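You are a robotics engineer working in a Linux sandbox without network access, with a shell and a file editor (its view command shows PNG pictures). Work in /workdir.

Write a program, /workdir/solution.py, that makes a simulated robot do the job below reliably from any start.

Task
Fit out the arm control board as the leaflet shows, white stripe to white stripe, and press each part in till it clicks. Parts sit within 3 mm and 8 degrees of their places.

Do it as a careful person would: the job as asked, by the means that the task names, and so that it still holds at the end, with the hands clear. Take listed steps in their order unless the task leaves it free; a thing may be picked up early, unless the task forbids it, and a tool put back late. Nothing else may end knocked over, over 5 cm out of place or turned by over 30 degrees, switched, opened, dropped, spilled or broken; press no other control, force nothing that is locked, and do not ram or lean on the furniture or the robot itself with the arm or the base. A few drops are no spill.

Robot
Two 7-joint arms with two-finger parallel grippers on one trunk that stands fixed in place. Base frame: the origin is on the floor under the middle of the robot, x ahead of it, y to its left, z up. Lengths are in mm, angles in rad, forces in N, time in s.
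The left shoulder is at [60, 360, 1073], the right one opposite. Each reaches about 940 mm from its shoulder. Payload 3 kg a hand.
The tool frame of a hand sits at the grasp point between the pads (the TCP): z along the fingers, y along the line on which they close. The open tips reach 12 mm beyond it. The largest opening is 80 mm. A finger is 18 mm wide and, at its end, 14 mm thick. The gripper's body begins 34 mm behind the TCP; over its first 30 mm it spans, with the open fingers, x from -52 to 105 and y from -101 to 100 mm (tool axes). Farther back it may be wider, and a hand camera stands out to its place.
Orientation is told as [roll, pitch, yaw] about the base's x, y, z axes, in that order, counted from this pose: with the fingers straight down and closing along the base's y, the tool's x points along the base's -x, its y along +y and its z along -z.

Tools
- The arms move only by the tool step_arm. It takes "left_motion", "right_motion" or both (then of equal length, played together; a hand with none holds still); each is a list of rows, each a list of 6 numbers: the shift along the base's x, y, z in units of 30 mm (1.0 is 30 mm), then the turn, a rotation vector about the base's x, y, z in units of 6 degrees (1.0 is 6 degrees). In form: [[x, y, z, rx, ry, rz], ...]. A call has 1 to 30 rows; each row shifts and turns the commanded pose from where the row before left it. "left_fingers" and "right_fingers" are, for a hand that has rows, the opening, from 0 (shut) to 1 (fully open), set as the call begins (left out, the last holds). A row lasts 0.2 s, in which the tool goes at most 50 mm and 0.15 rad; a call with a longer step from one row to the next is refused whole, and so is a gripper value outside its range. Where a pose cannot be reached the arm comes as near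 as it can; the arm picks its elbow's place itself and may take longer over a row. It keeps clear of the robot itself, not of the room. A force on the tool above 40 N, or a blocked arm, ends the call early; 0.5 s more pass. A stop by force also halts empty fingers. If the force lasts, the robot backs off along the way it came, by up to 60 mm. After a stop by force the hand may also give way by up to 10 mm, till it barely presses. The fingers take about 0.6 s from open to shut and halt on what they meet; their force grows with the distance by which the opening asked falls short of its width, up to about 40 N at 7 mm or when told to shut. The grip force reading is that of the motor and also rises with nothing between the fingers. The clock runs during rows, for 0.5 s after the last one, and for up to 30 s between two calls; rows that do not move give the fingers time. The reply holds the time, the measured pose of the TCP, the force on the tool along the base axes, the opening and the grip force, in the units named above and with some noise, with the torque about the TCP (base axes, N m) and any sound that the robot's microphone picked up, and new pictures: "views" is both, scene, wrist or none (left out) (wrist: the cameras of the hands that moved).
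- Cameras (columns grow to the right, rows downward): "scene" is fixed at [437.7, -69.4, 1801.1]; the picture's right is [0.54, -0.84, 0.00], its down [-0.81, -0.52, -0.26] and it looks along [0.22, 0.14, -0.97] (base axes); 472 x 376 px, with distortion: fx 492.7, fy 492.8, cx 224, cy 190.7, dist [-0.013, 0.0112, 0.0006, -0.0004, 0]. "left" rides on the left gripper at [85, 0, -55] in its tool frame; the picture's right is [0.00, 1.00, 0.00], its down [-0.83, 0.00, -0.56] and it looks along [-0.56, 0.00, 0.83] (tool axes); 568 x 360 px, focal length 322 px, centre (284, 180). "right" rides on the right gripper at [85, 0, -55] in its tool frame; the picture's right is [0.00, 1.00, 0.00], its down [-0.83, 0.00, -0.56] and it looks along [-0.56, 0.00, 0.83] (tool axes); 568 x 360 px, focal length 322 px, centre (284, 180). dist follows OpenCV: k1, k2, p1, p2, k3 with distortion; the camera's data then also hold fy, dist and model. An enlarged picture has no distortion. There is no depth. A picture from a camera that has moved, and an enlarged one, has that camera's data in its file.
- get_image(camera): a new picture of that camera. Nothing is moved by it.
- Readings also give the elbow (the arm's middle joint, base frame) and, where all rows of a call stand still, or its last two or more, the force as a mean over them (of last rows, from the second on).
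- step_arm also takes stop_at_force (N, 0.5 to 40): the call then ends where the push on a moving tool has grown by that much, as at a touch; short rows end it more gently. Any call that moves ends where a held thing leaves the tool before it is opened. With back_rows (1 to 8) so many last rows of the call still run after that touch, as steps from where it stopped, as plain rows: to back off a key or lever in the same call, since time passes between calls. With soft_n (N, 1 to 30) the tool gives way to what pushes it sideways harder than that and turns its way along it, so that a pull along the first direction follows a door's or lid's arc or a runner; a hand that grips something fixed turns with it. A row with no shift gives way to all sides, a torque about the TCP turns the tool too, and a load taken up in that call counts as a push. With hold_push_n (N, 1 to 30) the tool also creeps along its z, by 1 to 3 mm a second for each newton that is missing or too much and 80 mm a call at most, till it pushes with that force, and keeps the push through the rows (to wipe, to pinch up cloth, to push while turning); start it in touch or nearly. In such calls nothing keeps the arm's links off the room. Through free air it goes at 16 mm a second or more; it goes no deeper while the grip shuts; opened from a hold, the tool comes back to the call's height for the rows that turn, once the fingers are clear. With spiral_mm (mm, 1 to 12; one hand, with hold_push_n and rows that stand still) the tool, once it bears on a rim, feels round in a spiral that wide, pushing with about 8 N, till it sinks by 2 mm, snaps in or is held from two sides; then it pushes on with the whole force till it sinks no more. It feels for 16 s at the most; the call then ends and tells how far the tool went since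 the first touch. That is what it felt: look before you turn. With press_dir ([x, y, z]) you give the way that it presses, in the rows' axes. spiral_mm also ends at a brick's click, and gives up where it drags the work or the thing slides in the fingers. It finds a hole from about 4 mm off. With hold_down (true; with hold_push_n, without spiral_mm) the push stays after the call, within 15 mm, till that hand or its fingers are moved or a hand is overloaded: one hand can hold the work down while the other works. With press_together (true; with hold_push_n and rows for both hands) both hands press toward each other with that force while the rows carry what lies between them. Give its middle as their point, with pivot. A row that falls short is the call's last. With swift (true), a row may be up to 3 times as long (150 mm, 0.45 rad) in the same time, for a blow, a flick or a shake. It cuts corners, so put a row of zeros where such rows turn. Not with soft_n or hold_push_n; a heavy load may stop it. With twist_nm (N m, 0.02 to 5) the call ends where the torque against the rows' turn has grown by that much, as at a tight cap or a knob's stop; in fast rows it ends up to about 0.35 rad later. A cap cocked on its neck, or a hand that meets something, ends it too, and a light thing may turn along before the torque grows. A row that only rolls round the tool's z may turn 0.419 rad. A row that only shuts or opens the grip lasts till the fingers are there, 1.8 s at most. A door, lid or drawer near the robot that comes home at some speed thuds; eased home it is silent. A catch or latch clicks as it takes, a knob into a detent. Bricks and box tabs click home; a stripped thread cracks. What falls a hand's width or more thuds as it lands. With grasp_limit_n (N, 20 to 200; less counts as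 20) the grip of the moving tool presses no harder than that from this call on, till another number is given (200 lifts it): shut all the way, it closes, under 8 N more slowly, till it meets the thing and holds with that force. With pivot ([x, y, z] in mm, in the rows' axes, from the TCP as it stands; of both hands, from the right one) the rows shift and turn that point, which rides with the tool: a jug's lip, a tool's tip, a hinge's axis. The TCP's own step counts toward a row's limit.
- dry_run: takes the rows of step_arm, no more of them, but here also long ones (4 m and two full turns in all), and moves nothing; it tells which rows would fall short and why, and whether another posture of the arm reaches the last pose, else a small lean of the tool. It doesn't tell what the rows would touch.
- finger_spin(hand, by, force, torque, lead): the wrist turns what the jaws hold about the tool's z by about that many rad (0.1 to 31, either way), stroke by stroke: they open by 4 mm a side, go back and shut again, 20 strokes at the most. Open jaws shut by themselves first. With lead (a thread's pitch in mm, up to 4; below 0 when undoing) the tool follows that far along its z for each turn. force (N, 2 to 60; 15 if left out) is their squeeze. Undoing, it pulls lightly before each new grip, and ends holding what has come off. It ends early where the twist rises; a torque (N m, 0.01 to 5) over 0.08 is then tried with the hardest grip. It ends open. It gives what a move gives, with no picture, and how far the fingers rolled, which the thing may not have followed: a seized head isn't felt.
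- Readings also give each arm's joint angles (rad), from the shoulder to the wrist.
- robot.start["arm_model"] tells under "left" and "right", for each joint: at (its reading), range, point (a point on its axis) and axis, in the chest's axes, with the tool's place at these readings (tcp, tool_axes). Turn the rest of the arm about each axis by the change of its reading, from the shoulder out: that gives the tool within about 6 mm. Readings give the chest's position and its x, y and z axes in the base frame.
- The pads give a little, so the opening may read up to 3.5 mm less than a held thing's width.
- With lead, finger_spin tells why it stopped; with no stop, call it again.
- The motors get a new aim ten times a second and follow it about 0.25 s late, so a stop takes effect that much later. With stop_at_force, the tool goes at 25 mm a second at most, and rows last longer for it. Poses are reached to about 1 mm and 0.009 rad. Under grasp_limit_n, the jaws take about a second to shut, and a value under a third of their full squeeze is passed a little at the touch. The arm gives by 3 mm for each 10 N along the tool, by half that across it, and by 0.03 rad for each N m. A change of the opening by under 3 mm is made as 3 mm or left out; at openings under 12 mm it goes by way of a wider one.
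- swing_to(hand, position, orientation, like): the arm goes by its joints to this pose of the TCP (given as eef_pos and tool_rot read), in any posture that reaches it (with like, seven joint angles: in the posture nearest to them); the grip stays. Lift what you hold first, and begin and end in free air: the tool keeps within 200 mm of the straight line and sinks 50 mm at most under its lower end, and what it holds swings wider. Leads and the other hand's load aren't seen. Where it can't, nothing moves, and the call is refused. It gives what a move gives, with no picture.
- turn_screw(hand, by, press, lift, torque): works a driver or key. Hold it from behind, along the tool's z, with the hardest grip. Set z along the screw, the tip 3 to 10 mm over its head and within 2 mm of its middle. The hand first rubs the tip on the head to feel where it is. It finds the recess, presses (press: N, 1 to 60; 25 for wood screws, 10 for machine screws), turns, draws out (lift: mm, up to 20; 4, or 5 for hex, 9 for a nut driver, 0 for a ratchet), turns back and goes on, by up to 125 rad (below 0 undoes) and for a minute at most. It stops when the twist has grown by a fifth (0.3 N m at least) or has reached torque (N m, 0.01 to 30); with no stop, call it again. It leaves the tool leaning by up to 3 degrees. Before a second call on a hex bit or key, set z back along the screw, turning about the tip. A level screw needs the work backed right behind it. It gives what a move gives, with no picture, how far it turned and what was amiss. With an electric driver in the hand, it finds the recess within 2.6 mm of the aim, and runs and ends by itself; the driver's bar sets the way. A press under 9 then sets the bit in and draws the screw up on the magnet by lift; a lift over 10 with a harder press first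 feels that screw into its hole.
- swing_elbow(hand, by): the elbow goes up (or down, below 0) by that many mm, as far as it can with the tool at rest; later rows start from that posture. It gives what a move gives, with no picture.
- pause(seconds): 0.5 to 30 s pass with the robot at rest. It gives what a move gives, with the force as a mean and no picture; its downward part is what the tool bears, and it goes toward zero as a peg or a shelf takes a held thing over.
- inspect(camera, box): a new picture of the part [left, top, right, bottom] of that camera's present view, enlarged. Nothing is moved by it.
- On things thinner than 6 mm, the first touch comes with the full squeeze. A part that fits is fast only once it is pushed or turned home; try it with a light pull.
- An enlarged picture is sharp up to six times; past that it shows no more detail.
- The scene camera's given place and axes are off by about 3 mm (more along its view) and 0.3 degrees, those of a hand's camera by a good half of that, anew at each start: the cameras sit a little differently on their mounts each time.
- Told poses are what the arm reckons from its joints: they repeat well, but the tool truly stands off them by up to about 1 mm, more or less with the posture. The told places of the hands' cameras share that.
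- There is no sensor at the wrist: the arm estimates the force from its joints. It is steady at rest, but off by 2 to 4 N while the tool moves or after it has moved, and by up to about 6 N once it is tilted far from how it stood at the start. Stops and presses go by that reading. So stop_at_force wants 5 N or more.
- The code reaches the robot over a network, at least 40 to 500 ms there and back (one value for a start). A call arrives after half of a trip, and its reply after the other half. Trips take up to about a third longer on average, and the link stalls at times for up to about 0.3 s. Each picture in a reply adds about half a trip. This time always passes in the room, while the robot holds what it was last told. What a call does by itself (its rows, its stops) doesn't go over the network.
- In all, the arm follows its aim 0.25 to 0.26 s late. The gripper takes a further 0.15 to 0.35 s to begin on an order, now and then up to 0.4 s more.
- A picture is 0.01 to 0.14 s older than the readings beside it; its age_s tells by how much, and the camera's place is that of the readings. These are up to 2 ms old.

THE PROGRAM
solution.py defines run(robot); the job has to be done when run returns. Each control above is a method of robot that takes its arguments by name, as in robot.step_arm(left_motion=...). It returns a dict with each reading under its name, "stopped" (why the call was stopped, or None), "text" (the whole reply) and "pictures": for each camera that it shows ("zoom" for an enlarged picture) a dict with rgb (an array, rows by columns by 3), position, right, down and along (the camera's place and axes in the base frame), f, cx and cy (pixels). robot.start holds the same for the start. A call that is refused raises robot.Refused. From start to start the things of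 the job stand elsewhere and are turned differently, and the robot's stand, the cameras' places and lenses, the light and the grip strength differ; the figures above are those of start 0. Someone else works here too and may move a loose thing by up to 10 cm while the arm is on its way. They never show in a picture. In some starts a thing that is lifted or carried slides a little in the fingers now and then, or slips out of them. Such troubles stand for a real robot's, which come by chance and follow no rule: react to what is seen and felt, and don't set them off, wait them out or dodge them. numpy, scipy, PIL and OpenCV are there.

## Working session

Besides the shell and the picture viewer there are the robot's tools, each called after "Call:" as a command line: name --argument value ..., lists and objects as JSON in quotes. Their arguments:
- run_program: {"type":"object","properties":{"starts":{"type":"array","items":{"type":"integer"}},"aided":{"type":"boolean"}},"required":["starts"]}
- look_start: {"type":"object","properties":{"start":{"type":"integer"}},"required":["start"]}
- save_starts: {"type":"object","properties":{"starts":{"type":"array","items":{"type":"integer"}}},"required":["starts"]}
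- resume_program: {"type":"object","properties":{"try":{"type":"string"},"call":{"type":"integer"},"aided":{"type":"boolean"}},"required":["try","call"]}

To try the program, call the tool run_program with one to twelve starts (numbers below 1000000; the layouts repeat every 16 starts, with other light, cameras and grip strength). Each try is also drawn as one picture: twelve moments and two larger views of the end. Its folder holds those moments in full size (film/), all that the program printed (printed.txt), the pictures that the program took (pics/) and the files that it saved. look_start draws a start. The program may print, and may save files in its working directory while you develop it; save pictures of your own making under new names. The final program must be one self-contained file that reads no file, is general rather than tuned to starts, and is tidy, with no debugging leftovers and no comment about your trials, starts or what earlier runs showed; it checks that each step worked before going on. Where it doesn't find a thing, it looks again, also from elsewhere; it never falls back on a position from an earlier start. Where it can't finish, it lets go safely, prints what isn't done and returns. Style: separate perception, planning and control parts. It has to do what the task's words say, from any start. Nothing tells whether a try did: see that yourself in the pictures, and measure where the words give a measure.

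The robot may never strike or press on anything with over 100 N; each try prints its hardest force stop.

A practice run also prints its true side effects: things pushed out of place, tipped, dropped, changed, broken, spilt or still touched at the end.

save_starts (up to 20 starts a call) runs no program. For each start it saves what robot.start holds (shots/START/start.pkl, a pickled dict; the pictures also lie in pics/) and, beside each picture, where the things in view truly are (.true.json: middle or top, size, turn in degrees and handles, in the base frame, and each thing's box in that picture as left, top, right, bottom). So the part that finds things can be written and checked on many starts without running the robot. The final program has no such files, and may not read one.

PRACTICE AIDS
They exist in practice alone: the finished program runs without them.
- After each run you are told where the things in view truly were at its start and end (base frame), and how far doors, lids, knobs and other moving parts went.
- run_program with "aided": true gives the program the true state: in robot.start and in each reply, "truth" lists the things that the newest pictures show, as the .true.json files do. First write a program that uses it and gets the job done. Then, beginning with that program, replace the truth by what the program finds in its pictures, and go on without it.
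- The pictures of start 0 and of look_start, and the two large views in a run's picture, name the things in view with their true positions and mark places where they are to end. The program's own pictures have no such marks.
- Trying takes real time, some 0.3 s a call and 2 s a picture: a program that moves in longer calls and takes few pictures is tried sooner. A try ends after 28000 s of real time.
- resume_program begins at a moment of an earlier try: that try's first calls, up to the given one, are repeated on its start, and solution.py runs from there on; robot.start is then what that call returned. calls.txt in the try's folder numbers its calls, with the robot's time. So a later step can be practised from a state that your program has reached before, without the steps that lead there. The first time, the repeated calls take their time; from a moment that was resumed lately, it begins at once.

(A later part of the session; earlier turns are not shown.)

```bash
cd /workdir; cat src/00_head.py src/10_geom.py src/50_route.py
```

```text
"""Fit out the arm control board.

The parts lie strewn about, mostly on their sides.  Each one is measured with a hand camera,
picked up, passed from hand to hand until it is held from its top, and pressed into its socket.

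Sections: geometry, models, perception, planning, control, the job.
Lengths are in mm.  A pose is a 4 x 4 matrix; poses are in the base frame unless named otherwise.
"""
import copy
import itertools
from contextlib import suppress
from dataclasses import dataclass, field, replace
from functools import cache, cached_property

import cv2
import numpy as np
from scipy.spatial import ConvexHull
from scipy.spatial.transform import Rotation, Slerp

# ======================================================================================
# Geometry
# ======================================================================================

UP = np.array([0.0, 0.0, 1.0])


def unit(v):
    v = np.asarray(v, float)
    return v / np.maximum(np.linalg.norm(v, axis=-1, keepdims=True), 1e-12)


def turn(axis, degrees):
    """Rotation matrix about 'x', 'y' or 'z'."""
    return Rotation.from_euler(axis, degrees, degrees=True).as_matrix()


def rotvec(matrix):
    return Rotation.from_matrix(matrix).as_rotvec()


def from_rotvec(vector):
    return Rotation.from_rotvec(vector).as_matrix()


def pose(position=(0, 0, 0), rotation=np.eye(3)):
    position, rotation = np.asarray(position, float), np.asarray(rotation, float)
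    out = np.zeros(np.broadcast_shapes(position.shape[:-1], rotation.shape[:-2]) + (4, 4))
    out[..., :3, :3], out[..., :3, 3], out[..., 3, 3] = rotation, position, 1.0
    return out


def inverse(frame):
    back = np.swapaxes(frame[..., :3, :3], -1, -2)
    return pose(-(back @ frame[..., :3, 3:])[..., 0], back)


def apply(frame, points):
    return np.asarray(points, float) @ frame[:3, :3].T + frame[:3, 3]


def shifted(frame, offset):
    """The pose moved by an offset along the base axes."""
    return pose(frame[..., :3, 3] + offset, frame[..., :3, :3])


def backed(frame, distance):
    """The tool pose drawn back along its fingers."""
    return frame @ pose((0, 0, -distance))


def difference(a, b):
    """Distance in mm and angle in degrees between two poses."""
    angle = np.linalg.norm(rotvec(a[:3, :3].T @ b[:3, :3]))
    return np.linalg.norm(a[:3, 3] - b[:3, 3]), np.degrees(angle)


def blend(a, b, shares):
    """Poses on the straight way from a to b."""
    shares = np.asarray(shares, float)[:, None]
    spin = from_rotvec(shares * rotvec(b[:3, :3] @ a[:3, :3].T))
    return pose(a[:3, 3] + shares * (b[:3, 3] - a[:3, 3]), spin @ a[:3, :3])


@dataclass
class Boxes:
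    """Oriented boxes; the last leading axis counts the boxes of one body."""
    centre: np.ndarray
    axes: np.ndarray
    half: np.ndarray

    @staticmethod
    def from_limits(limits):
        """From rows of (x0, x1, y0, y1, z0, z1)."""
        limits = np.asarray(limits, float)
        low, high = limits[..., 0::2], limits[..., 1::2]
        return Boxes((low + high) / 2, np.broadcast_to(np.eye(3), low.shape + (3,)), np.abs(high - low) / 2)

    @staticmethod
    def join(groups):
        return Boxes(*(np.concatenate([getattr(g, name) for g in groups]) for name in ("centre", "axes", "half")))

    def __getitem__(self, index):
        return Boxes(self.centre[index], self.axes[index], self.half[index])

    def placed(self, frames):
        rotation = frames[..., None, :3, :3]
        centre = (rotation @ self.centre[..., None])[..., 0] + frames[..., None, :3, 3]
        return Boxes(centre, rotation @ self.axes, np.broadcast_to(self.half, centre.shape))

    def near(self, point, radius):
        local = np.abs(((point - self.centre)[:, None, :] @ self.axes)[:, 0])
        return self[np.linalg.norm(np.maximum(local - self.half, 0), axis=1) < radius]


def pair_gaps(a, b):
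    """Width of the best separating slab between boxes a[i] and b[i]; below zero they overlap."""
    relative = np.swapaxes(a.axes, -1, -2) @ b.axes
    size = np.abs(relative)
    offset = ((b.centre - a.centre)[:, None, :] @ a.axes)[:, 0]
    gap = (np.abs(offset) - a.half - (size @ b.half[..., None])[..., 0]).max(1)
    offset_b = (offset[:, None, :] @ relative)[:, 0]
    gap = np.maximum(gap, (np.abs(offset_b) - b.half - (a.half[:, None, :] @ size)[:, 0]).max(1))
    rest_b = b.half[:, None, [1, 2, 0]] * size[:, :, [2, 0, 1]] + b.half[:, None, [2, 0, 1]] * size[:, :, [1, 2, 0]]
    for i, j, k in ((0, 1, 2), (1, 2, 0), (2, 0, 1)):
        length = np.sqrt(np.maximum(1 - relative[:, i] ** 2, 1e-9))
        reach = a.half[:, j, None] * size[:, k] + a.half[:, k, None] * size[:, j] + rest_b[:, i]
        apart = np.abs(offset[:, k, None] * relative[:, j] - offset[:, j, None] * relative[:, k]) - reach
        gap = np.maximum(gap, np.where(length > 0.05, apart / length, -1e9).max(1))
    return gap


def gaps(bodies, obstacles, limit=12.0):
    """For each box of each body, its distance from the nearest obstacle, up to a limit."""
    shape = bodies.centre.shape[:-1]
    flat = Boxes(bodies.centre.reshape(-1, 3), bodies.axes.reshape(-1, 3, 3), bodies.half.reshape(-1, 3))
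    radius = np.linalg.norm(flat.half, axis=1)
    out = np.full(len(radius), float(limit))
    for centre, axes, half in zip(obstacles.centre, obstacles.axes, obstacles.half):
        outside = np.maximum(np.abs((flat.centre - centre) @ axes) - half, 0)
        close = np.flatnonzero(np.linalg.norm(outside, axis=1) - radius < out)
        if len(close):
            other = Boxes(centre[None], axes[None], half[None])
            out[close] = np.minimum(out[close], pair_gaps(flat[close], other))
    return out.reshape(shape)


class Chain:
    """Kinematics of one arm, from the joint axes that the robot tells."""

    REST = np.array([0.3, 0.2, 0.1, 2.1, 0.0, 0.8, -0.8])
    STIFFNESS = np.array([0.0, 0.0, 1.0, 0.0, 0.1, 0.0, 0.1])
    LEVER = 300.0

    def __init__(self, model, chest):
        self.zero = np.array(model["at"])
        self.low, self.high = np.array(model["range"]).T
        self.points = apply(chest, model["point"])
        self.axes = unit(np.array(model["axis"]) @ chest[:3, :3].T)
        self.tool = chest @ pose(model["tcp"], Rotation.from_matrix(np.array(model["tool_axes"]).T).as_matrix())

    def forward(self, joints):
        """Tool poses, with a point on each joint and its axis, for rows of joint angles."""
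        rotation, shift = np.eye(3)[None], np.zeros((len(joints), 3))
        points, axes = [], []
        for point, axis, angle in zip(self.points, self.axes, (joints - self.zero).T):
            points.append(rotation @ point + shift)
            axes.append(np.broadcast_to(rotation @ axis, shift.shape))
            cross = np.cross(np.eye(3), axis)
            angle = angle[:, None, None]
            rotation = rotation @ (np.eye(3) + np.sin(angle) * cross + (1 - np.cos(angle)) * (cross @ cross))
            shift = points[-1] - rotation @ point
        return pose(shift, rotation) @ self.tool, np.stack(points, 1), np.stack(axes, 1)

    def solve(self, targets):
        """Joint angles for tool poses, and how far they stay from the limits (below zero: out of reach)."""
        joints = np.tile(self.REST, (len(targets), 1))
        middle = (self.low[6] + self.high[6]) / 2
        for step in range(26):
            tools, points, axes = self.forward(joints)
            if step == 0:
                across = np.einsum("ni,nij->nj", targets[:, :3, 0], tools[:, :3, :3])
                joints[:, 6] += np.arctan2(across[:, 1], across[:, 0]) * (axes[:, 6] * tools[:, :3, 2]).sum(1)
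                continue
            error = np.hstack([(targets[:, :3, 3] - tools[:, :3, 3]) / self.LEVER,
                               rotvec(targets[:, :3, :3] @ np.swapaxes(tools[:, :3, :3], 1, 2))])
            jacobian = np.concatenate([np.cross(axes, tools[:, None, :3, 3] - points) / self.LEVER, axes], 2)
            gram = np.swapaxes(jacobian, 1, 2) @ jacobian + 0.003 * np.eye(6)
            drift = np.zeros_like(joints)
            if step < 20:
                crowding = np.maximum(self.low + 0.3 - joints, 0) - np.maximum(joints - self.high + 0.3, 0)
                drift = 0.3 * self.STIFFNESS * (self.REST - joints) + (0.8 * crowding if step > 9 else 0)
            wanted = error - (drift[:, None, :] @ jacobian)[:, 0]
            move = drift + (jacobian @ np.linalg.solve(gram, wanted[..., None]))[..., 0]
            joints += move / np.maximum(1, np.abs(move).max(1, keepdims=True) / 0.5)
            if step < 10:
                joints[:, 6] = (joints[:, 6] - middle + np.pi) % (2 * np.pi) - np.pi + middle
            joints[:, :6] = np.clip(joints[:, :6], self.low[:6], self.high[:6])
        room = np.minimum(joints - self.low, self.high - joints)
        room[:, 3] = np.minimum(room[:, 3], joints[:, 3] - 0.62)
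        return joints, np.where(np.abs(error).max(1) < 0.01, room.min(1), -1.0)




# ======================================================================================
# Planning
# ======================================================================================

ROW_SHIFT, ROW_TURN = 42.0, 7.5


def limb(start, end, half_width, overhang):
    """Boxes along rows of segments."""
    along = unit(end - start)
    side = unit(np.cross(along, (0.13, 0.21, 1.0)))
    half = np.full(start.shape, float(half_width))
    half[:, 0] = np.linalg.norm(end - start, axis=1) / 2 + overhang
    return Boxes(((start + end) / 2)[:, None], np.stack([along, side, np.cross(along, side)], -1)[:, None], half[:, None])


def arm_boxes(arm, tools, joints, hand):
    """For rows of tool poses: the given boxes of the hand, then the wrist and the forearm."""
    points = arm.chain.forward(joints)[1]
    groups = [hand.placed(tools), limb(points[:, 5], backed(tools, 205)[:, :3, 3], 48, 45),
              limb(points[:, 3], points[:, 5], 52, 0)]
    return Boxes(*(np.concatenate([getattr(g, name) for g in groups], 1) for name in ("centre", "axes", "half")))


def line(start, goal, shift=ROW_SHIFT):
    """Rows of poses on the straight way to a goal."""
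    distance, angle = difference(start, goal)
    count = max(1, int(np.ceil(max(distance / shift, angle / ROW_TURN))))
    return blend(start, goal, np.arange(1, count + 1) / count)


def sweep(chain, corners, joints):
    """Rows of poses along a chain of points; on its longest leg the tool turns as its joints do."""
    start, goal = corners[0], corners[-1]
    rows, turning = [], len(corners) // 2 - 1
    for index, (a, b) in enumerate(zip(corners, corners[1:])):
        if index != turning:
            rotation = (start if index < turning else goal)[:3, :3]
            rows.append(line(pose(a[:3, 3], rotation), pose(b[:3, 3], rotation)))
            continue
        shares = np.linspace(0, 1, 25)
        tools = chain.forward(joints[0] + shares[:, None] * (joints[1] - joints[0]))[0]
        tools = tools @ blend(inverse(tools[0]) @ start, inverse(tools[-1]) @ goal, shares)
        turns = np.linalg.norm(rotvec(np.swapaxes(tools[1:, :3, :3], 1, 2) @ tools[:-1, :3, :3]), axis=1)
        cost = np.maximum(np.degrees(turns) / ROW_TURN, np.linalg.norm(b[:3, 3] - a[:3, 3]) / 24 / ROW_SHIFT) + 1e-6
        marks = np.r_[0, np.cumsum(cost)]
        at = np.interp(np.linspace(0, marks[-1], int(marks[-1]) + 2)[1:], marks, shares)
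        rotations = Slerp(shares, Rotation.from_matrix(tools[:, :3, :3]))(at).as_matrix()
        rows.append(pose(a[:3, 3] + at[:, None] * (b[:3, 3] - a[:3, 3]), rotations))
    return np.concatenate(rows)


def plan_route(arm, goal, obstacles, margin=15.0):
    """Rows of poses that take an arm to a goal, clear of the obstacles; None if there is no such way."""
    solved, room = arm.chain.solve(goal[None])
    if room[0] < 0:
        return None
    start, joints = arm.aim, (arm.joints, solved[0])
    ways = [[start, goal]]
    for height in (850, 900, 970, 1050):
        lifted = [shifted(end, UP * max(height - end[2, 3], 0)) for end in (start, goal)]
        ways.append([start, *lifted, goal])
    for pull in ((-80, 0, 40), (0, 100 * arm.sign, 40), (-120, 160 * arm.sign, 100)):
        ways.append([start, shifted(start, pull), shifted(goal, pull), goal])
    ways.append([start, backed(start, 70), backed(goal, 70), goal])
    best = None
    for corners in ways:
        rows = sweep(arm.chain, corners, joints)
        steps = np.concatenate([start[None], rows])
        probes = np.concatenate([steps[:1]] + [blend(a, b, (1 / 3, 2 / 3, 1)) for a, b in zip(steps, rows)])
        postures, room = arm.chain.solve(steps)
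        if room[1:].min() < 0:
            continue
        postures = postures[(np.arange(len(probes)) + 1) // 3]
        clear = gaps(arm_boxes(arm, probes, postures, arm.boxes), obstacles, margin)
        travelled = np.r_[0, np.cumsum(np.linalg.norm(np.diff(probes[:, :3, 3], axis=0), axis=1))][:, None]
        needed = np.minimum(clear[0] - 1.5 + 0.1 * travelled, clear[-1] - 1.5 + 0.1 * (travelled[-1] - travelled))
        spare = (clear - np.minimum(needed, margin - 1)).min()
        if spare >= 0:
            return rows
        if clear[1:-1].min() > min(3, clear[0].min(), clear[-1].min()) and (best is None or spare > best[0]):
            best = spare, rows


def directions(azimuths, elevations):
    """Unit vectors for all pairs of these angles, in degrees."""
    azimuth, elevation = np.radians(np.array(list(itertools.product(azimuths, elevations)))).T
    return np.column_stack([np.cos(azimuth) * np.cos(elevation), np.sin(azimuth) * np.cos(elevation), np.sin(elevation)])


def effort(arm, joints, room):
    """Cost of a posture: its way from the present one, and its nearness to the joints' limits."""
    return 0.12 * np.abs(joints - arm.joints).sum(1) + 3 * (0.35 - room).clip(0)


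def plan_viewpoints(arm, target, sides, distance, obstacles, merits=0.0):
    """Tool poses, best first, at which the camera looks at a target from one of these sides."""
    level = unit(np.cross(sides, (0.999, 0.01, 0.04)))
    cameras = pose(target + distance * sides, np.stack([level, np.cross(-sides, level), -sides], -1))
    rolls = pose(rotation=turn("z", np.arange(0, 360, 30)))
    tools = (cameras[:, None] @ rolls @ inverse(arm.mount)).reshape(-1, 4, 4)
    merits = np.repeat(np.broadcast_to(merits, len(sides)), len(rolls))
    free = gaps(arm.boxes.placed(tools), obstacles, 20).min(1) > 18
    tools, merits = tools[free], merits[free]
    if not len(tools):
        return tools
    joints, room = arm.chain.solve(tools)
    good = (room > 0.1) & (gaps(arm_boxes(arm, tools, joints, arm.boxes[:1]), obstacles, 20).min(1) > 18)
    return tools[good][np.argsort((effort(arm, joints, room) - merits)[good])]
```

```bash
cd /workdir; cat src/60_arm.py
```

```text
# ======================================================================================
# Control
# ======================================================================================

class Trouble(Exception):
    """A step did not work out."""


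def camera_pose(picture):
    axes = np.array([picture["right"], picture["down"], picture["along"]]).T
    return pose(picture["position"], Rotation.from_matrix(axes).as_matrix())


class Arm:
    """One arm with its gripper and camera."""

    def __init__(self, robot, side, bench):
        self.robot, self.side, self.bench, self.sign = robot, side, bench, 1 if side == "left" else -1
        self.reading = robot.start
        chest = pose(robot.start["chest position"], np.array(robot.start["chest axes"]).T)
        self.chain = Chain(robot.start["arm_model"][side], chest)
        self.aim = self.tool
        self.rest = pose((520, 700 * self.sign, 1010), DOWNWARD)
        self.lens = robot.start["pictures"][side]
        self.mount = self.told_mount = inverse(self.tool) @ camera_pose(self.lens)
        self.gains = np.ones(3, np.float32)
        self.held = None
        self.other = None
        self.clicked = False

    @property
    def tool(self):
        rotation = Rotation.from_euler("xyz", self.reading[self.side + "_tool_rot"]).as_matrix()
        return pose(self.reading[self.side + "_eef_pos"], rotation @ DOWNWARD)

    @property
    def joints(self):
        return np.array(self.reading[self.side + "_joint angles"])

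    @property
    def opening(self):
        return self.reading[self.side + "_gripper_width"]

    @property
    def force(self):
        return np.array(self.reading[self.side + "_contact_force"])

    @property
    def boxes(self):
        """The hand with what it holds, in the tool frame."""
        return Boxes.join([hand_boxes(self.opening)] + ([self.held.boxes] if self.held else []))

    @property
    def body(self):
        """The hand as it hides things; pads that hold something are taken a little nearer together."""
        return hand_shape(round(self.opening - (1.4 if self.held else 0))), self.tool

    def obstacles(self):
        other = self.other
        return Boxes.join([self.bench.obstacles(), arm_boxes(other, other.tool[None], other.joints[None], other.boxes)[0]])

    def command(self, control, **options):
        try:
            self.reading = self.other.reading = control(**options)
        except self.robot.Refused as refusal:
            raise Trouble(f"a move was refused: {refusal}") from None
        self.clicked |= any(line.startswith("heard") and ("snap" in line or "click" in line)
                            for line in self.reading["text"].splitlines())

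    def play(self, poses, opening=None, rest=0, **options):
        """Moves through rows of poses; tells whether all of them ran."""
        poses = np.concatenate([poses, np.repeat(poses[-1:], rest, 0)])
        if opening is not None:
            options[self.side + "_fingers"] = float(np.clip(opening / WIDEST, 0, 1))
        for first in range(0, len(poses), 30):
            steps = np.concatenate([self.aim[None], poses[first:first + 30]])
            turns = np.degrees(rotvec(steps[1:, :3, :3] @ np.swapaxes(steps[:-1, :3, :3], 1, 2)))
            options[self.side + "_motion"] = np.hstack([np.diff(steps[:, :3, 3], axis=0) / 30, turns / 6]).tolist()
            self.command(self.robot.step_arm, **options)
            distance, angle = difference(self.tool, steps[-1])
            if self.reading["stopped"] or distance > 15 + np.linalg.norm(self.force) or angle > 4:
                say('short', self.side, distance, angle, self.joints, self.tool[:3, 3])  #DBG
                self.aim = self.tool
                return False
            self.aim = steps[-1]
        return True

    def move(self, goal, shift=ROW_SHIFT, **options):
        return self.play(line(self.aim, goal, shift), **options)

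    def settle(self, goal, tolerance=0.5, tries=4):
        """Steers the measured pose onto a goal in free air."""
        for _ in range(tries):
            tool = self.tool
            distance, angle = difference(tool, goal)
            if distance < tolerance and angle < 0.6:
                break
            gain = 1.0 if distance > 1.5 else 0.7
            spin = from_rotvec(rotvec(goal[:3, :3] @ tool[:3, :3].T) * (1.0 if angle > 0.6 else 0.3))
            if not self.move(pose(self.aim[:3, 3] + gain * (goal - tool)[:3, 3], spin @ self.aim[:3, :3]), 15, rest=1):
                raise Trouble("the hand was stopped")

    def drive(self, goal):
        """Goes to a pose by a free way; tells whether it got there."""
        for _ in range(2):
            if difference(self.tool, self.aim)[0] > 1.3:
                self.aim = self.tool
            rows = plan_route(self, goal, self.obstacles())
            if rows is None:
                say('no route', self.side, self.tool[:3, 3], goal[:3, 3], self.joints)  #DBG
                return False
            if self.play(rows, rest=1):
                return True
            if self.reading["stopped"]:
                raise Trouble("the arm was stopped on its way")
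        return False

    def travel(self, goal):
        """Goes to a pose, by way of the rest pose if the arm's posture bars the direct ways."""
        if self.drive(goal):
            return True
        if difference(self.tool, self.rest)[0] < 10 or self.chain.solve(goal[None])[1][0] < 0:
            return False
        self.park()
        return self.drive(goal)

    def park(self):
        """Takes the hand up and out to its own side, with the arm in its usual posture."""
        if difference(self.tool, self.rest)[0] > 10 and not self.drive(self.rest):
            self.move(backed(self.aim, 30), 10, stop_at_force=12)
            x, _, z = self.aim[:3, 3]
            self.move(shifted(self.aim, UP * max(1060 - z, 0)), 10, stop_at_force=12)
            self.move(shifted(self.aim, (min(560 - x, 0), 0, 0)), 10, stop_at_force=12)
        usual = self.chain.solve(self.rest[None])[0][0]
        if np.abs(self.joints - usual).max() > 0.6:
            say('swing', self.side, self.joints, self.tool[:3, 3])  #DBG
            self.command(self.robot.swing_to, hand=self.side, position=self.rest[:3, 3].tolist(),
                         orientation=[0, 0, 0], like=usual.tolist())
            self.aim = self.tool
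            say('swung', self.joints, self.tool[:3, 3])  #DBG

    def face(self, target, sides, distance, merits=0.0, avoid=()):
        """Brings the camera to look at a target from one of these sides; tells whether it could."""
        tools = plan_viewpoints(self, target, sides, distance, Boxes.join([self.obstacles(), *avoid]), merits)
        return any(self.travel(tool) for tool in tools[:4])

    def open(self, opening):
        opening = min(max(opening, LEAST_OPENING), WIDEST)
        if abs(opening - self.opening) > 0.7:
            self.play(self.aim[None], opening, rest=1)

    def shut(self):
        self.play(self.aim[None], 0, rest=1)

    def approach(self, goal, force=8.0):
        """Goes straight to a goal, slowly at the end, till a touch; gives the distance that was left."""
        goal_aim = pose(goal[:3, 3] + self.aim[:3, 3] - self.tool[:3, 3], goal[:3, :3] @ self.tool[:3, :3].T @ self.aim[:3, :3])
        distance = difference(self.aim, goal_aim)[0]
        near = blend(self.aim, goal_aim, [max(1 - 8 / max(distance, 1), 0)])[0]
        self.play(np.concatenate([line(self.aim, near, 4.5), line(near, goal_aim, 1.5)]), rest=1, stop_at_force=force)
        return difference(self.tool, goal)[0]

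    def picture(self, target=None, span=None):
        """A view, enlarged so that its height takes in the span around a target."""
        if target is None:
            picture = self.robot.get_image(camera=self.side)["pictures"][self.side]
        else:
            local = apply(inverse(self.tool @ self.mount), target)
            size = np.array(self.lens["rgb"].shape[1::-1])
            half = size / 2 * np.clip(span * self.lens["f"] / local[2] / size[1], 1 / 6, 1)
            centre = np.array([self.lens["cx"], self.lens["cy"]]) + self.lens["f"] * local[:2] / local[2]
            centre = np.clip(centre, half, size - half)
            box = [int(round(edge)) for edge in (*(centre - half), *(centre + half))]
            picture = self.robot.inspect(camera=self.side, box=box)["pictures"]["zoom"]
        camera = camera_pose(picture) @ inverse(self.told_mount) @ self.mount
        return View(picture, camera, self.gains, [self.body, self.other.body] + self.bench.screens(), self.bench.ground())

    def calibrate(self):
        """Finds how the camera truly sits on the hand, from the open fingers; tells whether it could."""
        views = [self.picture(apply(self.tool, (0, y, 0)), 36) for y in pair(45)]
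        for view in views:
            view.camera, view.screens = inverse(self.tool) @ view.camera, []
        fitted = fit(finger_shape(80), np.eye(4), views, (7, 3, 1.2, 0.6), (2, 2, 3, 0.15, 0.15, 0.15), slack=0.02)
        say('calibrate', self.side, fitted.pose[:3, 3], fitted.support)  #DBG
        if fitted.support > 0.45:
            self.mount = inverse(fitted.pose) @ self.mount
        return fitted.support > 0.45
```

```bash
cd /workdir; cat src/65_scout.py src/70_handle.py
```

```text
ABOVE = np.vstack([UP, directions(range(0, 360, 45), (80,))])
SLANTED = directions(range(0, 360, 30), (48, 60))


def span_of(kind):
    return 140 if kind is FAN else 95


class Scout:
    """Looks at the bench with the hand cameras and keeps the record of it true."""

    def __init__(self, arms, bench):
        self.arms, self.bench = arms, bench

    def prepare(self):
        """Tunes both cameras, and finds the board and the leaflet that stands behind it."""
        views = []
        for arm in self.arms[::-1]:
            arm.other.park()
            self.tune(arm)
            for azimuth in (180, 70 * arm.sign):
                if arm.face(self.bench.board[:3, 3], directions(azimuth + np.array([0, -25, 25]), (60, 70)), 230):
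                    views.append(arm.picture())
                    views[-1].screens = [arm.body, arm.other.body]
            fitted = fit(BOARD, self.bench.board, views, (10, 4, 1.5), (10, 10, 10, 0.02, 0.02, 3), slack=0.7)
            say('board', fitted.pose[:3, 3], np.degrees(rotvec(fitted.pose[:3, :3])), fitted.support, fitted.shifts.ravel())  #DBG
            if fitted.support < 0.3:
                raise Trouble("the board could not be measured")
            self.bench.board = fitted.pose
        for distance, aside in ((380, 0), (430, 60), (340, -60)):
            arm = self.aim(apply(self.bench.board, (265, aside, 111)), directions((180, 165, 195), (30, 40)), distance)
            self.bench.leaflet = arm and find_leaflet(arm.picture(), self.bench.board)
            if self.bench.leaflet is not None:
                break

    def tune(self, arm):
        """Gets a camera's colours and place right, and the board's rough pose if it is not known yet."""
        calibrated = False
        for x, y in ((600, 0), (620, 120), (620, -120), (520, 0), (720, 0)):
            target = np.array([x, y, 750.0]) if self.bench.board is None else self.bench.board[:3, 3] + (x - 640, y, 0)
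            if not arm.face(target, ABOVE, 400):
                continue
            view = arm.picture()
            gains = white_balance(view.rgb)
            if gains is None:
                continue
            arm.gains = view.gains = gains
            calibrated = calibrated or arm.calibrate()
            if self.bench.board is None:
                self.bench.board = find_board(view)
                say('rough board', self.bench.board is not None and self.bench.board[:3, 3])  #DBG
            if calibrated and self.bench.board is not None:
                return
        if self.bench.board is None:
            raise Trouble("the board was not found")

    def aim(self, target, sides, distance, merits=0.0):
        """The arm whose camera now looks at a target; None if neither can."""
        for arm in sorted(self.arms, key=lambda arm: np.linalg.norm((arm.tool[:3, 3] - target)[:2])):
            if not arm.held and len(plan_viewpoints(arm, target, sides, distance, self.bench.obstacles())):
                arm.other.park()
                if arm.face(target, sides, distance, merits):
                    return arm
        return None

    def inspect(self, point, span=95):
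        """Looks at a point from above and from the sides till it is plain what lies there, and records that."""
        views, part = [], None
        for sides in (ABOVE, SLANTED, SLANTED, SLANTED, SLANTED):
            around_it = point + 9 * directions(range(0, 360, 45), (0,))
            merits = 4 * openness(around_it, sides, self.bench.screens() + self.bench.bodies())
            merits += 4 * novelty(point, sides, [view.eye for view in views]) if views else sides[:, 2] // 1
            arm = self.aim(point, sides, 210, merits)
            if arm is None:
                continue
            views.append(arm.picture(point, span).among(self.bench.bodies()))
            if len(views) < 2:
                continue
            part = recognise(views, point, self.bench.unfinished())
            show('inspect', part, views, point)  #DBG
            if part and span < span_of(part.kind) and part.likeness > 0.45:
                return self.inspect(part.middle, span_of(part.kind))
            if part is None or part.certain or len(views) == 4 or part.score < 60 * len(views):
                break
            point = part.middle
        if part is None or not part.plausible:
            return None
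        self.bench.loose = [other for other in self.bench.loose if np.linalg.norm(other.middle - part.middle) > 7] + [part]
        return part

    def comb(self, middle, half_size, sides=ABOVE):
        """Looks over an area, given on the board's axes: forgets the parts that left it and records new ones."""
        bench = self.bench
        arm = self.aim(apply(bench.board, (*middle, MAT_TOP)), sides, 390, sides[:, 2] // 1)
        if arm is None:
            return
        counts = np.ceil(np.divide(half_size, (75, 105)))
        tiles = {}
        for cell in itertools.product(*(np.arange(1 - count, count, 2) / count for count in counts)):
            centre = tuple(middle + np.multiply(cell, half_size))
            tiles[centre] = arm.picture(apply(bench.board, (*centre, MAT_TOP)), 180)
        for part, view in itertools.product(bench.loose, tiles.values()):
            if part in bench.loose and is_gone(part, view.among(bench.bodies([part]))):
                say('gone', part.kind.name, part.middle)  #DBG
                bench.loose.remove(part)
        tried = []
        for centre, view in tiles.items():
            while self.follow_up(view, centre, np.divide(half_size, counts) + 22, 0.15 if bench.missing() else 0.3, tried):
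                pass

    def follow_up(self, view, middle, half_size, least, tried):
        """Inspects the strongest spot not yet tried at which a view shows something unknown; tells if there was one."""
        spots = strange_spots(view.among(self.bench.bodies()), self.bench.board, middle, half_size)
        spots = [(strength, point) for strength, point in spots
                 if strength > least and all(np.linalg.norm(point - other) > 12 for other in tried)]
        if spots:
            tried.append(max(spots, key=lambda spot: spot[0])[1])
            say('spot', max(spot[0] for spot in spots), tried[-1])  #DBG
            self.inspect(tried[-1])
        return bool(spots)

    def track(self, part):
        """Finds a part that is not on the record, where it was last or else around there."""
        found = self.inspect(part.middle, span_of(part.kind))
        if found is None or found.kind is not part.kind:
            self.survey([part.kind], part.middle)

    def survey(self, kinds=KINDS, near=None, rounds=3):
        """Searches, first near a point if one is given, till all the parts of these kinds are known."""
        areas = [((-45, 180 * side), (215, 195), sides) for sides in
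                 [ABOVE, directions((165, 180, 195), (62,)), directions((60, 90, 270, 300), (65,))][:rounds]
                 for side in (1, -1)]
        if near is not None:
            areas.insert(0, (apply(inverse(self.bench.board), near)[:2], (140, 140), ABOVE))
        for area in areas:
            if not set(kinds) & set(self.bench.missing()):
                return
            self.comb(*area)


class Handler:
    """Picks parts up, passes them on, lays them down and presses them home, and checks each move."""

    def __init__(self, arms, bench, scout):
        self.arms, self.bench, self.scout = arms, bench, scout

    def pick(self, plan):
        arm, part, grasp, bench = plan.arm, plan.part, plan.grasp, self.bench
        arm.other.park()
        arm.open(grasp.width + 2 * PLAY)
        if not arm.travel(backed(part.pose @ grasp.tools, STANDOFF)):
            raise Trouble("there was no way to the part")
        part = self.confirm(arm, part)
        if part is None:
            return
        tools = shifted(part.pose @ grasp.tools, np.arange(0, 2.1, 0.5)[:, None] * UP)
        hands = replace(grasp, tools=tools).hands()
        costs = crowding(hands, bench.obstacles([part])) + 0.5 * np.arange(len(tools))
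        goal = tools[costs.argmin()]
        arm.move(backed(goal, 32), 12)
        arm.settle(backed(goal, 32))
        left = arm.approach(goal)
        say('approach left', left, arm.force, costs)  #DBG
        bench.loose.remove(part)
        if left < 3:
            arm.shut()
        say('closed', arm.opening, 'width', grasp.width, arm.force)  #DBG
        if left >= 3 or not max(0.6 * grasp.width - 4, 1) < arm.opening < grasp.width + 2.5:
            arm.open(grasp.width + 2 * PLAY + 1)
            arm.move(backed(arm.aim, STANDOFF), 10)
            self.scout.track(part)
            raise Trouble("the fingers did not close on the part")
        arm.held = part.moved(inverse(arm.tool))
        first, second = plan_lift(arm, bench.obstacles())
        arm.play(np.concatenate([line(arm.aim, first, 3), line(first, second, 5)]), stop_at_force=15)
        self.examine(arm, [arm])

    def confirm(self, arm, part):
        """Looks at a part before it is grasped; gives it as this arm sees it, or None if things have changed."""
        bench = self.bench
        bench.loose.remove(part)
        view = arm.picture(part.middle, span_of(part.kind))
        own = view.among(bench.bodies())
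        seen = measure(part.kind, part.pose, patches_of(part.kind, [own], part.middle), doubt=(1, 1, 1, 3, 3, 3))
        show('confirm', seen, [view], part.middle, part)  #DBG
        if is_gone(part, own) and seen.support < 0.3:
            self.scout.survey([part.kind], part.middle)
            return None
        if not (seen.support > 0.3 and seen.likeness > 0.4 and seen.agrees(part, 3.0, 10)):
            self.scout.track(part)
            return None
        slack = [0.1] + [0.9] * len(part.views)
        part = replace(part, pose=fit(part.kind.shape, seen.pose, [own] + part.views, (2, 1, 0.7), slack=slack).pose)
        bench.loose.append(part)
        middle = apply(inverse(bench.board), part.middle)[:2]
        return None if self.scout.follow_up(view, middle, (45, 45), 0.4, bench.blemishes) else part

    def examine(self, holder, lookers, on_board=False):
        """Measures where a held part is, true for the first of the arms that look at it; gives it in the base frame."""
        self.check_hold(holder)
        expected = holder.held.moved(holder.tool)
        views = (self.board_views if on_board else self.close_views)(lookers, expected)
        part = find_again(expected, views, 0.2 if on_board else [0.1, 1.0][:len(views)])
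        show('examine', part, views, expected.middle, expected)  #DBG
        if part.support < 0.28:
            raise Trouble("the part could not be made out in the hand")
        holder.held = part.moved(inverse(holder.tool))
        return part

    def check_hold(self, arm):
        """If the fingers have shut on nothing, looks for the part that slipped from them."""
        if arm.opening > 0.8:
            return
        part, arm.held = arm.held.moved(arm.tool), None
        arm.move(backed(arm.aim, STANDOFF), 12, stop_at_force=10)
        arm.open(WIDEST)
        self.scout.survey([part.kind], part.middle)
        raise Trouble(f"the {part.kind.name} slipped from the fingers")

    def hand_over(self, giver, plan, takes):
        """Passes the held part to the other hand, with the planned grasp or one near it."""
        taker = giver.other
        taker.park()
        if not giver.travel(plan.station @ inverse(giver.held.pose)):
            raise Trouble("there was no way to the hand-over")
        taker.open(plan.take.width + 6)
        if not taker.travel(backed(plan.station @ plan.take.tools, STANDOFF)):
            raise Trouble("there was no way to the hand-over")
        part = self.examine(giver, [taker, giver])
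        give = grasp_of(giver)[0]
        takes = takes[(remoteness(takes.tools, inverse(part.pose) @ backed(taker.tool, -STANDOFF)) < 14)
                      & (takes.width == plan.take.width)]
        takes = takes.charged(meeting_cost(holding_boxes(give), takes))
        say('takes', len(takes), takes.cost[:1], takes.area[:1], 'planned', plan.take.cost, plan.take.area)  #DBG
        if not len(takes) or takes.cost[0] > plan.cost + 2:
            return
        goal = part.pose @ takes.tools[0]
        taker.move(backed(goal, 32), 12)
        taker.settle(backed(goal, 32))
        left = taker.approach(goal)
        if left < 3:
            taker.shut()
        say('take left', left, 'closed', taker.opening, 'width', takes.width[0], taker.force, giver.force)  #DBG
        if left >= 3 or not max(takes.width[0] - 4.5, 1) < taker.opening < takes.width[0] + 1.5:
            taker.open(takes.width[0] + 7)
            taker.move(backed(taker.aim, STANDOFF), 10)
            raise Trouble("the other hand did not close on the part")
        taker.held, giver.held = part.moved(inverse(taker.tool)), None
        giver.open(give.width + 5)
        giver.move(backed(giver.aim, STANDOFF), 5, stop_at_force=12)

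    def put_down(self, arm):
        """Lays the held part on a free spot, and looks how it came to lie."""
        arm.other.park()
        for goal in plan_put_down(arm, self.bench)[:5]:
            if arm.travel(shifted(goal, 30 * UP)):
                break
        else:
            raise Trouble("there was no place to lay the part")
        self.check_hold(arm)
        arm.approach(goal, 6)
        part, arm.held = arm.held.moved(arm.tool), None
        arm.open(arm.opening + GIVE + 8)
        arm.move(backed(arm.aim, STANDOFF), 8)
        self.scout.track(part)

    def insert(self, arm, seat, home):
        """Brings the held part over its socket and presses it in; tells whether it is home."""
        helper, kind = arm.other, seat.kind
        helper.park()
        if not arm.travel(shifted(home, 36 * UP) @ inverse(arm.held.pose)):
            raise Trouble("there was no way to the socket")
        lookers = [arm, helper] if self.watch(helper, arm, home) else [arm]
        for height in (PIN_LENGTH + 3,) * 3:
            before = arm.held
            part = self.examine(arm, lookers, on_board=True)
            if not before.agrees(arm.held, 2.5, 6):
                arm.move(shifted(arm.aim, UP * max(home[2, 3] + 36 - part.pose[2, 3], 0)), 8)
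                return False
            hover = shifted(home, height * UP) @ inverse(arm.held.pose)
            distance, angle = difference(arm.tool, hover)
            say('hover off', (arm.tool - hover)[:3, 3], angle)  #DBG
            if distance > 8:
                above = shifted(hover, UP * (arm.tool - hover)[2, 3])
                arm.move(above, 8)
                if arm.approach(hover) > 3:
                    arm.move(above, 8)
                    raise Trouble("something is in the way of the part")
            arm.settle(hover, 0.35)
            if distance < 1.5 and angle < 2:
                break
        helper.park()
        self.press(arm, Part(seat.kind, home))
        return True

    def watch(self, helper, arm, home):
        """Brings the other camera to where it sees the held part and its socket across the line of the own one."""
        part = Part(arm.held.kind, shifted(home, (PIN_LENGTH + 3) * UP))
        tool = part.pose @ inverse(arm.held.pose)
        sides = directions(range(0, 360, 20), (25, 38, 50))
        bodies = [(arm.body[0], tool)] + self.bench.screens() + self.bench.bodies()
        merits = (4 * openness(apply(part.pose, part.kind.shape.edge_points[:60]), sides, bodies)
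                  + 3 * novelty(part.middle, sides, [(tool @ arm.mount)[:3, 3]]))
        lowered = shifted(tool, -15 * UP)[None]
        avoid = [arm_boxes(arm, lowered, arm.chain.solve(lowered)[0], arm.boxes)[0]]
        good = merits > merits.max() - 1.6
        return helper.face(part.middle, sides[good], 200, merits[good], avoid)

    def press(self, arm, part):
        """Pushes the held part straight down, ever harder, till it clicks; then lets go and looks that it stays."""
        goal, slack, unloaded = part.pose @ inverse(arm.held.pose), (arm.aim - arm.tool)[:3, 3], arm.force
        arm.clicked, step, height = False, -10 * UP, np.inf
        for _ in range(9):
            went = arm.move(shifted(arm.aim, step), 1.5, rest=2)
            if went and not arm.clicked and (arm.tool - goal)[2, 3] > max(height - 0.6, 3):
                say('   wiggle', (arm.tool - goal)[:3, 3], arm.force - unloaded)  #DBG
                went = arm.play(wiggle(arm.aim, part.middle), rest=2)
            load, height = arm.force - unloaded, (arm.tool - goal)[2, 3]
            say('   push', (arm.tool - goal)[:3, 3], load, f'{arm.opening:.1f}')  #DBG
            if arm.clicked or not went or load[2] > 33 or height < -3:
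                break
            step = np.r_[np.clip(0.3 * load[:2], -2.5, 2.5), -np.clip((35 - load[2]) / 2.2, 1.5, 5)]
        arm.move(pose(arm.tool[:3, 3] + slack, arm.aim[:3, :3]), 4, rest=1)
        say('   eased', (arm.tool - goal)[:3, 3], arm.force - unloaded)  #DBG
        if not arm.clicked:
            arm.move(shifted(arm.aim, 30 * UP), 3, stop_at_force=25)
            raise Trouble("the part did not click")
        arm.held = None
        arm.open(arm.opening + GIVE + 4)
        arm.move(backed(arm.aim, STANDOFF), 5, stop_at_force=12)
        views = self.board_views([arm], part)
        seen = measure(part.kind, part.pose, patches_of(part.kind, views, part.middle), doubt=(1, 1, 1, 2, 2, 2), slack=0.2)
        show('seated', seen, views, part.middle, part)  #DBG
        if seen.support < 0.3 and is_gone(part, views[0]):
            self.scout.survey([part.kind], part.middle)
            raise Trouble("the part did not stay in its socket")
        self.bench.fitted.append(part)

    def close_views(self, lookers, part):
        return [arm.picture(part.middle, 0.8 * span_of(part.kind)).among(self.bench.bodies()) for arm in lookers]

    def board_views(self, lookers, part):
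        return [registered(view, self.bench.board) for view in self.close_views(lookers, part)]
```

```bash
cd /workdir; cat src/80_job.py src/57_plan.py src/40_bench.py
```

```text
# ======================================================================================
# The job
# ======================================================================================

class Job:
    """Fills the seats one by one; each move is chosen from what the hands hold and what lies where."""

    MOVES = 24

    def __init__(self, robot):
        self.bench = Bench()
        self.arms = [Arm(robot, side, self.bench) for side in ("left", "right")]
        self.arms[0].other, self.arms[1].other = self.arms[::-1]
        self.scout = Scout(self.arms, self.bench)
        self.handler = Handler(self.arms, self.bench, self.scout)
        self.open_seats = [seat for step in STEPS for seat in step]
        self.failures, self.trying, self.aside, self.mishaps = [], None, False, 0

    def work(self):
        self.scout.prepare()
        self.scout.survey(rounds=2)
        for step in STEPS:
            for seat in step + step:
                if seat in self.open_seats and self.fill(seat):
                    self.open_seats.remove(seat)
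            if any(seat in self.open_seats for seat in step):
                return

    def fill(self, seat):
        """Tells whether the seat could be filled."""
        self.failures = []
        for _ in range(self.MOVES):
            self.trying = None
            checkpoint(self)  #DBG
            try:
                if self.advance(seat):
                    return True
            except Trouble as trouble:
                print(f"{seat}: {trouble}")
                if self.trying is not None:
                    self.failures.append(self.trying)
                self.mishaps += 1
                self.aside |= self.mishaps > 2
        return False

    def advance(self, seat):
        """Makes the next move toward filling a seat; tells whether it is filled."""
        holder = next((arm for arm in self.arms if arm.held), None)
        if holder is None:
            self.fetch(seat)
            return False
        if holder.reading["stopped"]:
            holder.shut()
        self.handler.check_hold(holder)
        if holder.held.kind is seat.kind and not self.aside:
            home = plan_press(holder, seat, self.bench, self.failures)
            if home is not None:
                self.trying = inverse(holder.held.pose)
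                say('INSERT', holder.side, str(seat))  #DBG
                return self.handler.insert(holder, seat, home)
            takes = plan_presses(holder.other, seat, self.bench, self.failures)
            plan = plan_pass(holder, holder.other, grasp_of(holder), takes, self.bench)
            if plan:
                self.trying = plan.take.tools
                say('PASS', holder.side, plan.cost, plan.station[:3, 3])  #DBG
                self.handler.hand_over(holder, plan, takes)
                return False
        say('PUT DOWN', holder.side)  #DBG
        self.handler.put_down(holder)
        return False

    def fetch(self, seat):
        if not any(part.kind is seat.kind for part in self.bench.loose):
            self.scout.survey([seat.kind])
        if not any(part.kind is seat.kind for part in self.bench.loose):
            raise Trouble("no such part was found")
        plan = plan_next_pick(seat, self.arms, self.bench, self.failures)
        if plan is None:
            raise Trouble("no such part can be grasped")
        self.trying, self.aside, self.mishaps = plan.grasp.tools, plan.aside, 0
        say('PICK', plan.arm.side, plan.part.kind.name, plan.part.middle, 'cost', plan.cost, 'aside' * plan.aside, 'area', plan.grasp.area, 'lean', lean(plan.part.pose @ plan.grasp.tools))  #DBG
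        self.handler.pick(plan)

    def finish(self):
        """Lays down what is still held, takes the hands away and tells what is not done."""
        for arm in self.arms:
            if arm.held:
                with suppress(Trouble):
                    self.handler.put_down(arm)
        _final(self)  #DBG
        for arm in self.arms:
            with suppress(Trouble):
                arm.park()
        for seat in self.open_seats:
            print(f"Not done: {seat}")


def run(robot):
    job = Job(robot)
    try:
        job.work()
    except (Trouble, robot.Refused) as trouble:
        print(f"Stopped: {trouble}")
    job.finish()


RESERVE = 1.2


def openness(points, sides, bodies):
    """For each side, the share of the points that the bodies do not hide from there."""
    origins, rays = np.repeat(points, len(sides), 0), np.tile(sides, (len(points), 1))
    hidden = np.zeros(len(rays), bool)
    for shape, frame in bodies:
        hidden |= shape.cast(apply(inverse(frame), origins), rays @ frame[:3, :3])[0] < 250
    return 1 - hidden.reshape(len(points), -1).mean(0)


def novelty(target, sides, eyes):
    """For each side, the sine of its angle with the nearest line of sight that was used already."""
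    return np.linalg.norm(np.cross(sides[:, None], unit(np.array(eyes) - target)), axis=2).min(1)


def remoteness(tools, tool):
    """How far each of some poses lies from one pose; four degrees count as a millimetre."""
    cosine = ((tools[:, :3, :3] * tool[:3, :3]).sum((1, 2)) - 1) / 2
    return np.linalg.norm(tools[:, :3, 3] - tool[:3, 3], axis=1) + np.degrees(np.arccos(cosine.clip(-1, 1))) / 4


def shunning(grasps, failures):
    """The grasps, at a higher cost where they are like those that failed."""
    return grasps.charged(sum((1.5 * (remoteness(grasps.tools, tool) < 7) for tool in failures), 0.0))


def grasp_of(arm):
    """The grasp in which an arm holds its part, as one row."""
    tool, grasps = inverse(arm.held.pose), grasps_of(arm.held.kind)
    off = remoteness(grasps.tools, tool) + (np.abs(grasps.width - arm.opening - GIVE) - 2).clip(0)
    grasp = replace(grasps[[off.argmin()]], tools=tool[None])
    return grasp if off.min() < 6 else replace(grasp, width=np.array([arm.opening + GIVE]), lever=np.array([99.0]))


def plan_presses(arm, seat, bench, failures):
    """The grasps with which an arm can fill a seat."""
    poses = shifted(seat.poses(bench.board), -RESERVE * UP)
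    return pressing_grasps(arm, shunning(grasps_of(seat.kind), failures), poses, bench.obstacles())


def plan_press(arm, seat, bench, failures):
    """The pose in which an arm can press the part that it holds into a seat; None if its grasp does not allow it."""
    grasp, best = shunning(grasp_of(arm), failures), (9.0, None)
    for frame in seat.poses(bench.board):
        usable = pressing_grasps(arm, grasp, [shifted(frame, 0.3 * UP)], bench.obstacles())
        if len(usable) and usable.cost[0] < best[0]:
            best = usable.cost[0], frame
    return best[1]


@dataclass
class Fetch:
    """A part to pick up, and how; aside tells that it is only to be laid elsewhere."""
    arm: "Arm"
    part: Part
    grasp: Grasps
    cost: float
    aside: bool = False


def is_pinned(part, bench):
    """Whether another loose part lies over this one."""
    raised = part.kind.boxes.placed(shifted(part.pose, np.arange(0, 40, 4)[:, None] * UP))
    clear = [gaps(raised, other.boxes, 1).min(1) for other in bench.loose if other is not part]
    return any(gap.min() < min(gap[0], 0) - 2 for gap in clear)


def plan_fetch(seat, parts, arms, bench, failures, ceiling):
    """The best way to pick up one of these parts so that it gets to the seat with one hand-over at most."""
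    presses = {arm: plan_presses(arm, seat, bench, failures) for arm in arms}
    grasps = shunning(grasps_of(seat.kind), failures)
    options = [(arm, part, picking_grasps(arm, part, grasps, bench.obstacles([part])))
               for part in parts if not is_pinned(part, bench) for arm in arms]
    options = sorted((option for option in options if len(option[2])), key=lambda option: option[2].cost[0])
    plan = None
    for arm, part, picks in options:
        _, ours, theirs = np.intersect1d(picks.number, presses[arm].number, return_indices=True)
        direct = picks[ours].charged(presses[arm].cost[theirs])
        if len(direct) and direct.cost[0] < ceiling:
            plan, ceiling = Fetch(arm, part, direct[0], direct.cost[0]), direct.cost[0]
    for arm, part, picks in options:
        if ceiling > 3.5 and len(presses[arm.other]):
            passing = plan_pass(arm, arm.other, picks, presses[arm.other], bench, ceiling - 0.5)
            if passing and passing.cost + 0.5 < ceiling:
                plan, ceiling = Fetch(arm, part, passing.give, passing.cost + 0.5), passing.cost + 0.5
    return plan


def plan_removal(parts, arms, bench, failures, ceiling):
    """The best way to pick up the first of these parts that can be picked up at all, to lay it elsewhere."""
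    for part in parts:
        if is_pinned(part, bench):
            continue
        obstacles, plans = bench.obstacles([part]), []
        for grasps, arm in itertools.product((grasps_of(part.kind), pinches_of(part)), arms):
            picks = picking_grasps(arm, part, shunning(grasps, failures), obstacles)
            if len(picks) and picks.cost[0] < ceiling:
                plans.append(Fetch(arm, part, picks[0], picks.cost[0], aside=True))
        if plans:
            return min(plans, key=lambda plan: plan.cost)
    return None


def parts_near(parts, bench, reach):
    """The other loose parts that come within reach of these, nearest first."""
    boxes = Boxes.join([part.boxes for part in parts])
    apart = {other: gaps(other.boxes, boxes, reach).min() for other in bench.loose if other not in parts}
    return sorted((other for other in apart if apart[other] < reach), key=apart.get)


def plan_next_pick(seat, arms, bench, failures):
    """What to pick up next for a seat: its part, or else something that is in the way; None if nothing can be."""
    seated = Part(seat.kind, seat.poses(bench.board)[0])
    on_board = [part for part in parts_near([seated], bench, 25) if part.middle[2] > bench.board[2, 3]]
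    if on_board:
        return (plan_removal(on_board, arms, bench, failures, 30)
                or plan_removal(parts_near(on_board, bench, 60), arms, bench, failures, 30))
    parts = [part for part in bench.loose if part.kind is seat.kind]
    for ceiling in (7, 14):
        plan = (plan_fetch(seat, parts, arms, bench, failures, ceiling)
                or plan_removal([part for part in parts if not bench.lies_free(part)], arms, bench, failures, ceiling)
                or plan_removal(parts_near(parts, bench, 4 * ceiling), arms, bench, failures, ceiling))
        if plan:
            return plan
    return plan_removal(parts + parts_near([seated], bench, 100), arms, bench, failures, 30)


def plan_lift(arm, obstacles):
    """Two poses by which an arm lifts what it has just grasped, with the least rubbing on the things around."""
    tool, obstacles = arm.aim, obstacles.near(arm.aim[:3, 3], 250)
    sideways = directions(range(0, 360, 45), (0,))
    ways = []
    for nudge, way in itertools.product([0 * UP, *(4 * sideways), *(9 * sideways)], (UP, -tool[:3, 2])):
        first = shifted(tool, nudge + 1.5 * UP)
        probes = shifted(first, np.array([0, 3, 6, 10, 15, 21, 28, 36])[:, None] * way)
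        rubbing = (-gaps(arm.boxes.placed(probes), obstacles, 1).min(1) - 1).clip(0).max()
        ways.append((rubbing + 0.15 * np.linalg.norm(nudge), first, shifted(first, STANDOFF * way)))
    return min(ways, key=lambda way: way[0])[1:]


def wiggle(tool, centre):
    """Rows of poses that work a part round a small circle and twist it to and fro, to find the mouth of its socket."""
    angles = np.linspace(0, 3 * np.pi, 13)[1:]
    shifts = 2.5 * np.column_stack([np.cos(angles), np.sin(angles), 0 * angles])
    twists = turn("z", 2 * np.sin(angles * 4 / 3))
    return np.concatenate([pose(centre + shifts - twists @ centre, twists) @ tool, tool[None]])


def plan_put_down(arm, bench):
    """Tool poses, best first, at which the held part lies about flat on a free spot that both arms reach."""
    shape, held = arm.held.body
    spots = apply(bench.board, [(x, y, FOAM_TOP) for x in range(-115, 70, 20) for y in pair(PAD_MIDDLE)])
    reach = np.max([np.linalg.norm((spots - each.chain.points[0])[:, :2], axis=1) for each in (arm, arm.other)], 0)
    room = np.min([np.linalg.norm(spots - part.middle, axis=1) - part.kind.shape.radius for part in bench.loose]
                  + [np.full(len(spots), 200)], 0) - shape.radius
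    costs = (reach - 600).clip(0) / 80 + (60 - room).clip(0) / 8
    spots, costs = spots[np.argsort(costs)[:6]], np.sort(costs)[:6]
    leans = np.array(list(itertools.product(range(-45, 46, 5), repeat=2)))
    rotations = Rotation.from_euler("XY", leans, degrees=True).as_matrix() @ DOWNWARD
    middle = apply(held, shape.middle)
    lowest = np.vstack([apply(held, shape.corners), finger_shape(round(arm.opening + 10)).corners]) - middle
    heights = -(lowest @ rotations[:, 2].T).min(0)
    tumble = heights / 2.5 + (lean(rotations) / 40) ** 2
    tools, total = [], []
    for index, yaw in itertools.product(np.argsort(tumble)[[0, 3, 10]], range(0, 360, 30)):
        rotation = turn("z", yaw) @ rotations[index]
        tools.append(pose(spots + (heights[index] + 0.5) * UP - rotation @ middle, rotation))
        total.append(costs + tumble[index])
    tools, obstacles = np.concatenate(tools), bench.obstacles()
    total = (np.concatenate(total) + strain(arm, tools, obstacles) + 0.002 * remoteness(tools, arm.tool)
             + crowding(hand_boxes(arm.opening + 10).placed(shifted(tools, 1.5 * UP)), obstacles))
    return tools[np.argsort(total)[:np.isfinite(total).sum()]]


@dataclass
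class Bench:
    """What is known of the work place."""
    board: np.ndarray = None
    leaflet: np.ndarray = None
    loose: list = field(default_factory=list)
    fitted: list = field(default_factory=list)
    blemishes: list = field(default_factory=list)

    def fixtures(self):
        if self.board is None:
            return Boxes.from_limits([(250, 1500, -900, 900, 0, 850), (680, 1500, -900, 900, 0, 1020)])
        neighbours = [(x, 450, side * y, side * 900, MAT_TOP, top)
                      for side in (-1, 1) for x, y, top in ((-250, 425, 60), (220, 460, 260))]
        limits = [TABLE_LIMITS, MAT_LIMITS, PLATE_LIMITS, np.add(CIRCUIT_LIMITS, (0, 0, 0, 0, PLATE_TOP, 0.5)),
                  (430, 900, -900, 900, -100, 900), *FOAM_PADS, *neighbours, *(limits for _, limits in sockets())]
        if self.leaflet is None:
            frame = self.board @ pose((130, 0, TABLE_TOP), turn("y", LEAFLET_LEAN))
            leaflet = Boxes.from_limits([np.multiply(LEAFLET_LIMITS, (1, 1, 1.8, 1.8, 1, 1))]).placed(frame)
        else:
            leaflet = Boxes.from_limits([np.add(LEAFLET_LIMITS, (-4, 0, -6, 6, 0, 6))]).placed(self.leaflet)
        return Boxes.join([Boxes.from_limits(limits).placed(self.board), leaflet])

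    def parts(self, without=()):
        return [part for part in self.loose + self.fitted if part not in without]

    def obstacles(self, without=()):
        return Boxes.join([self.fixtures()] + [part.boxes for part in self.parts(without)])

    def screens(self):
        """The fixed things that stand up from the table."""
        known = ((BOARD, self.board), (PADS, self.board), (LEAFLET, self.leaflet))
        return [body for body in known if body[1] is not None]

    def ground(self):
        return [] if self.board is None else [(GROUND, self.board)]

    def bodies(self, without=()):
        return [part.body for part in self.parts(without)]

    def lies_free(self, part):
        """Whether a part lies along the middle of a foam pad, with no other near it."""
        place = apply(inverse(self.board), part.middle)
        alone = all(gaps(part.boxes, other.boxes, 30).min() > 25 for other in self.loose if other is not part)
        return alone and abs(abs(place[1]) - PAD_MIDDLE) < 20 and -140 < place[0] < 80

    def missing(self):
        """The kinds of which fewer parts are known than the board takes."""
        known = [part.kind for part in self.parts()]
        needed = [seat.kind for step in STEPS for seat in step]
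        return [kind for kind in KINDS if known.count(kind) < needed.count(kind)]

    def unfinished(self):
        """The kinds of which not all parts are fitted."""
        return replace(self, loose=[]).missing()
```

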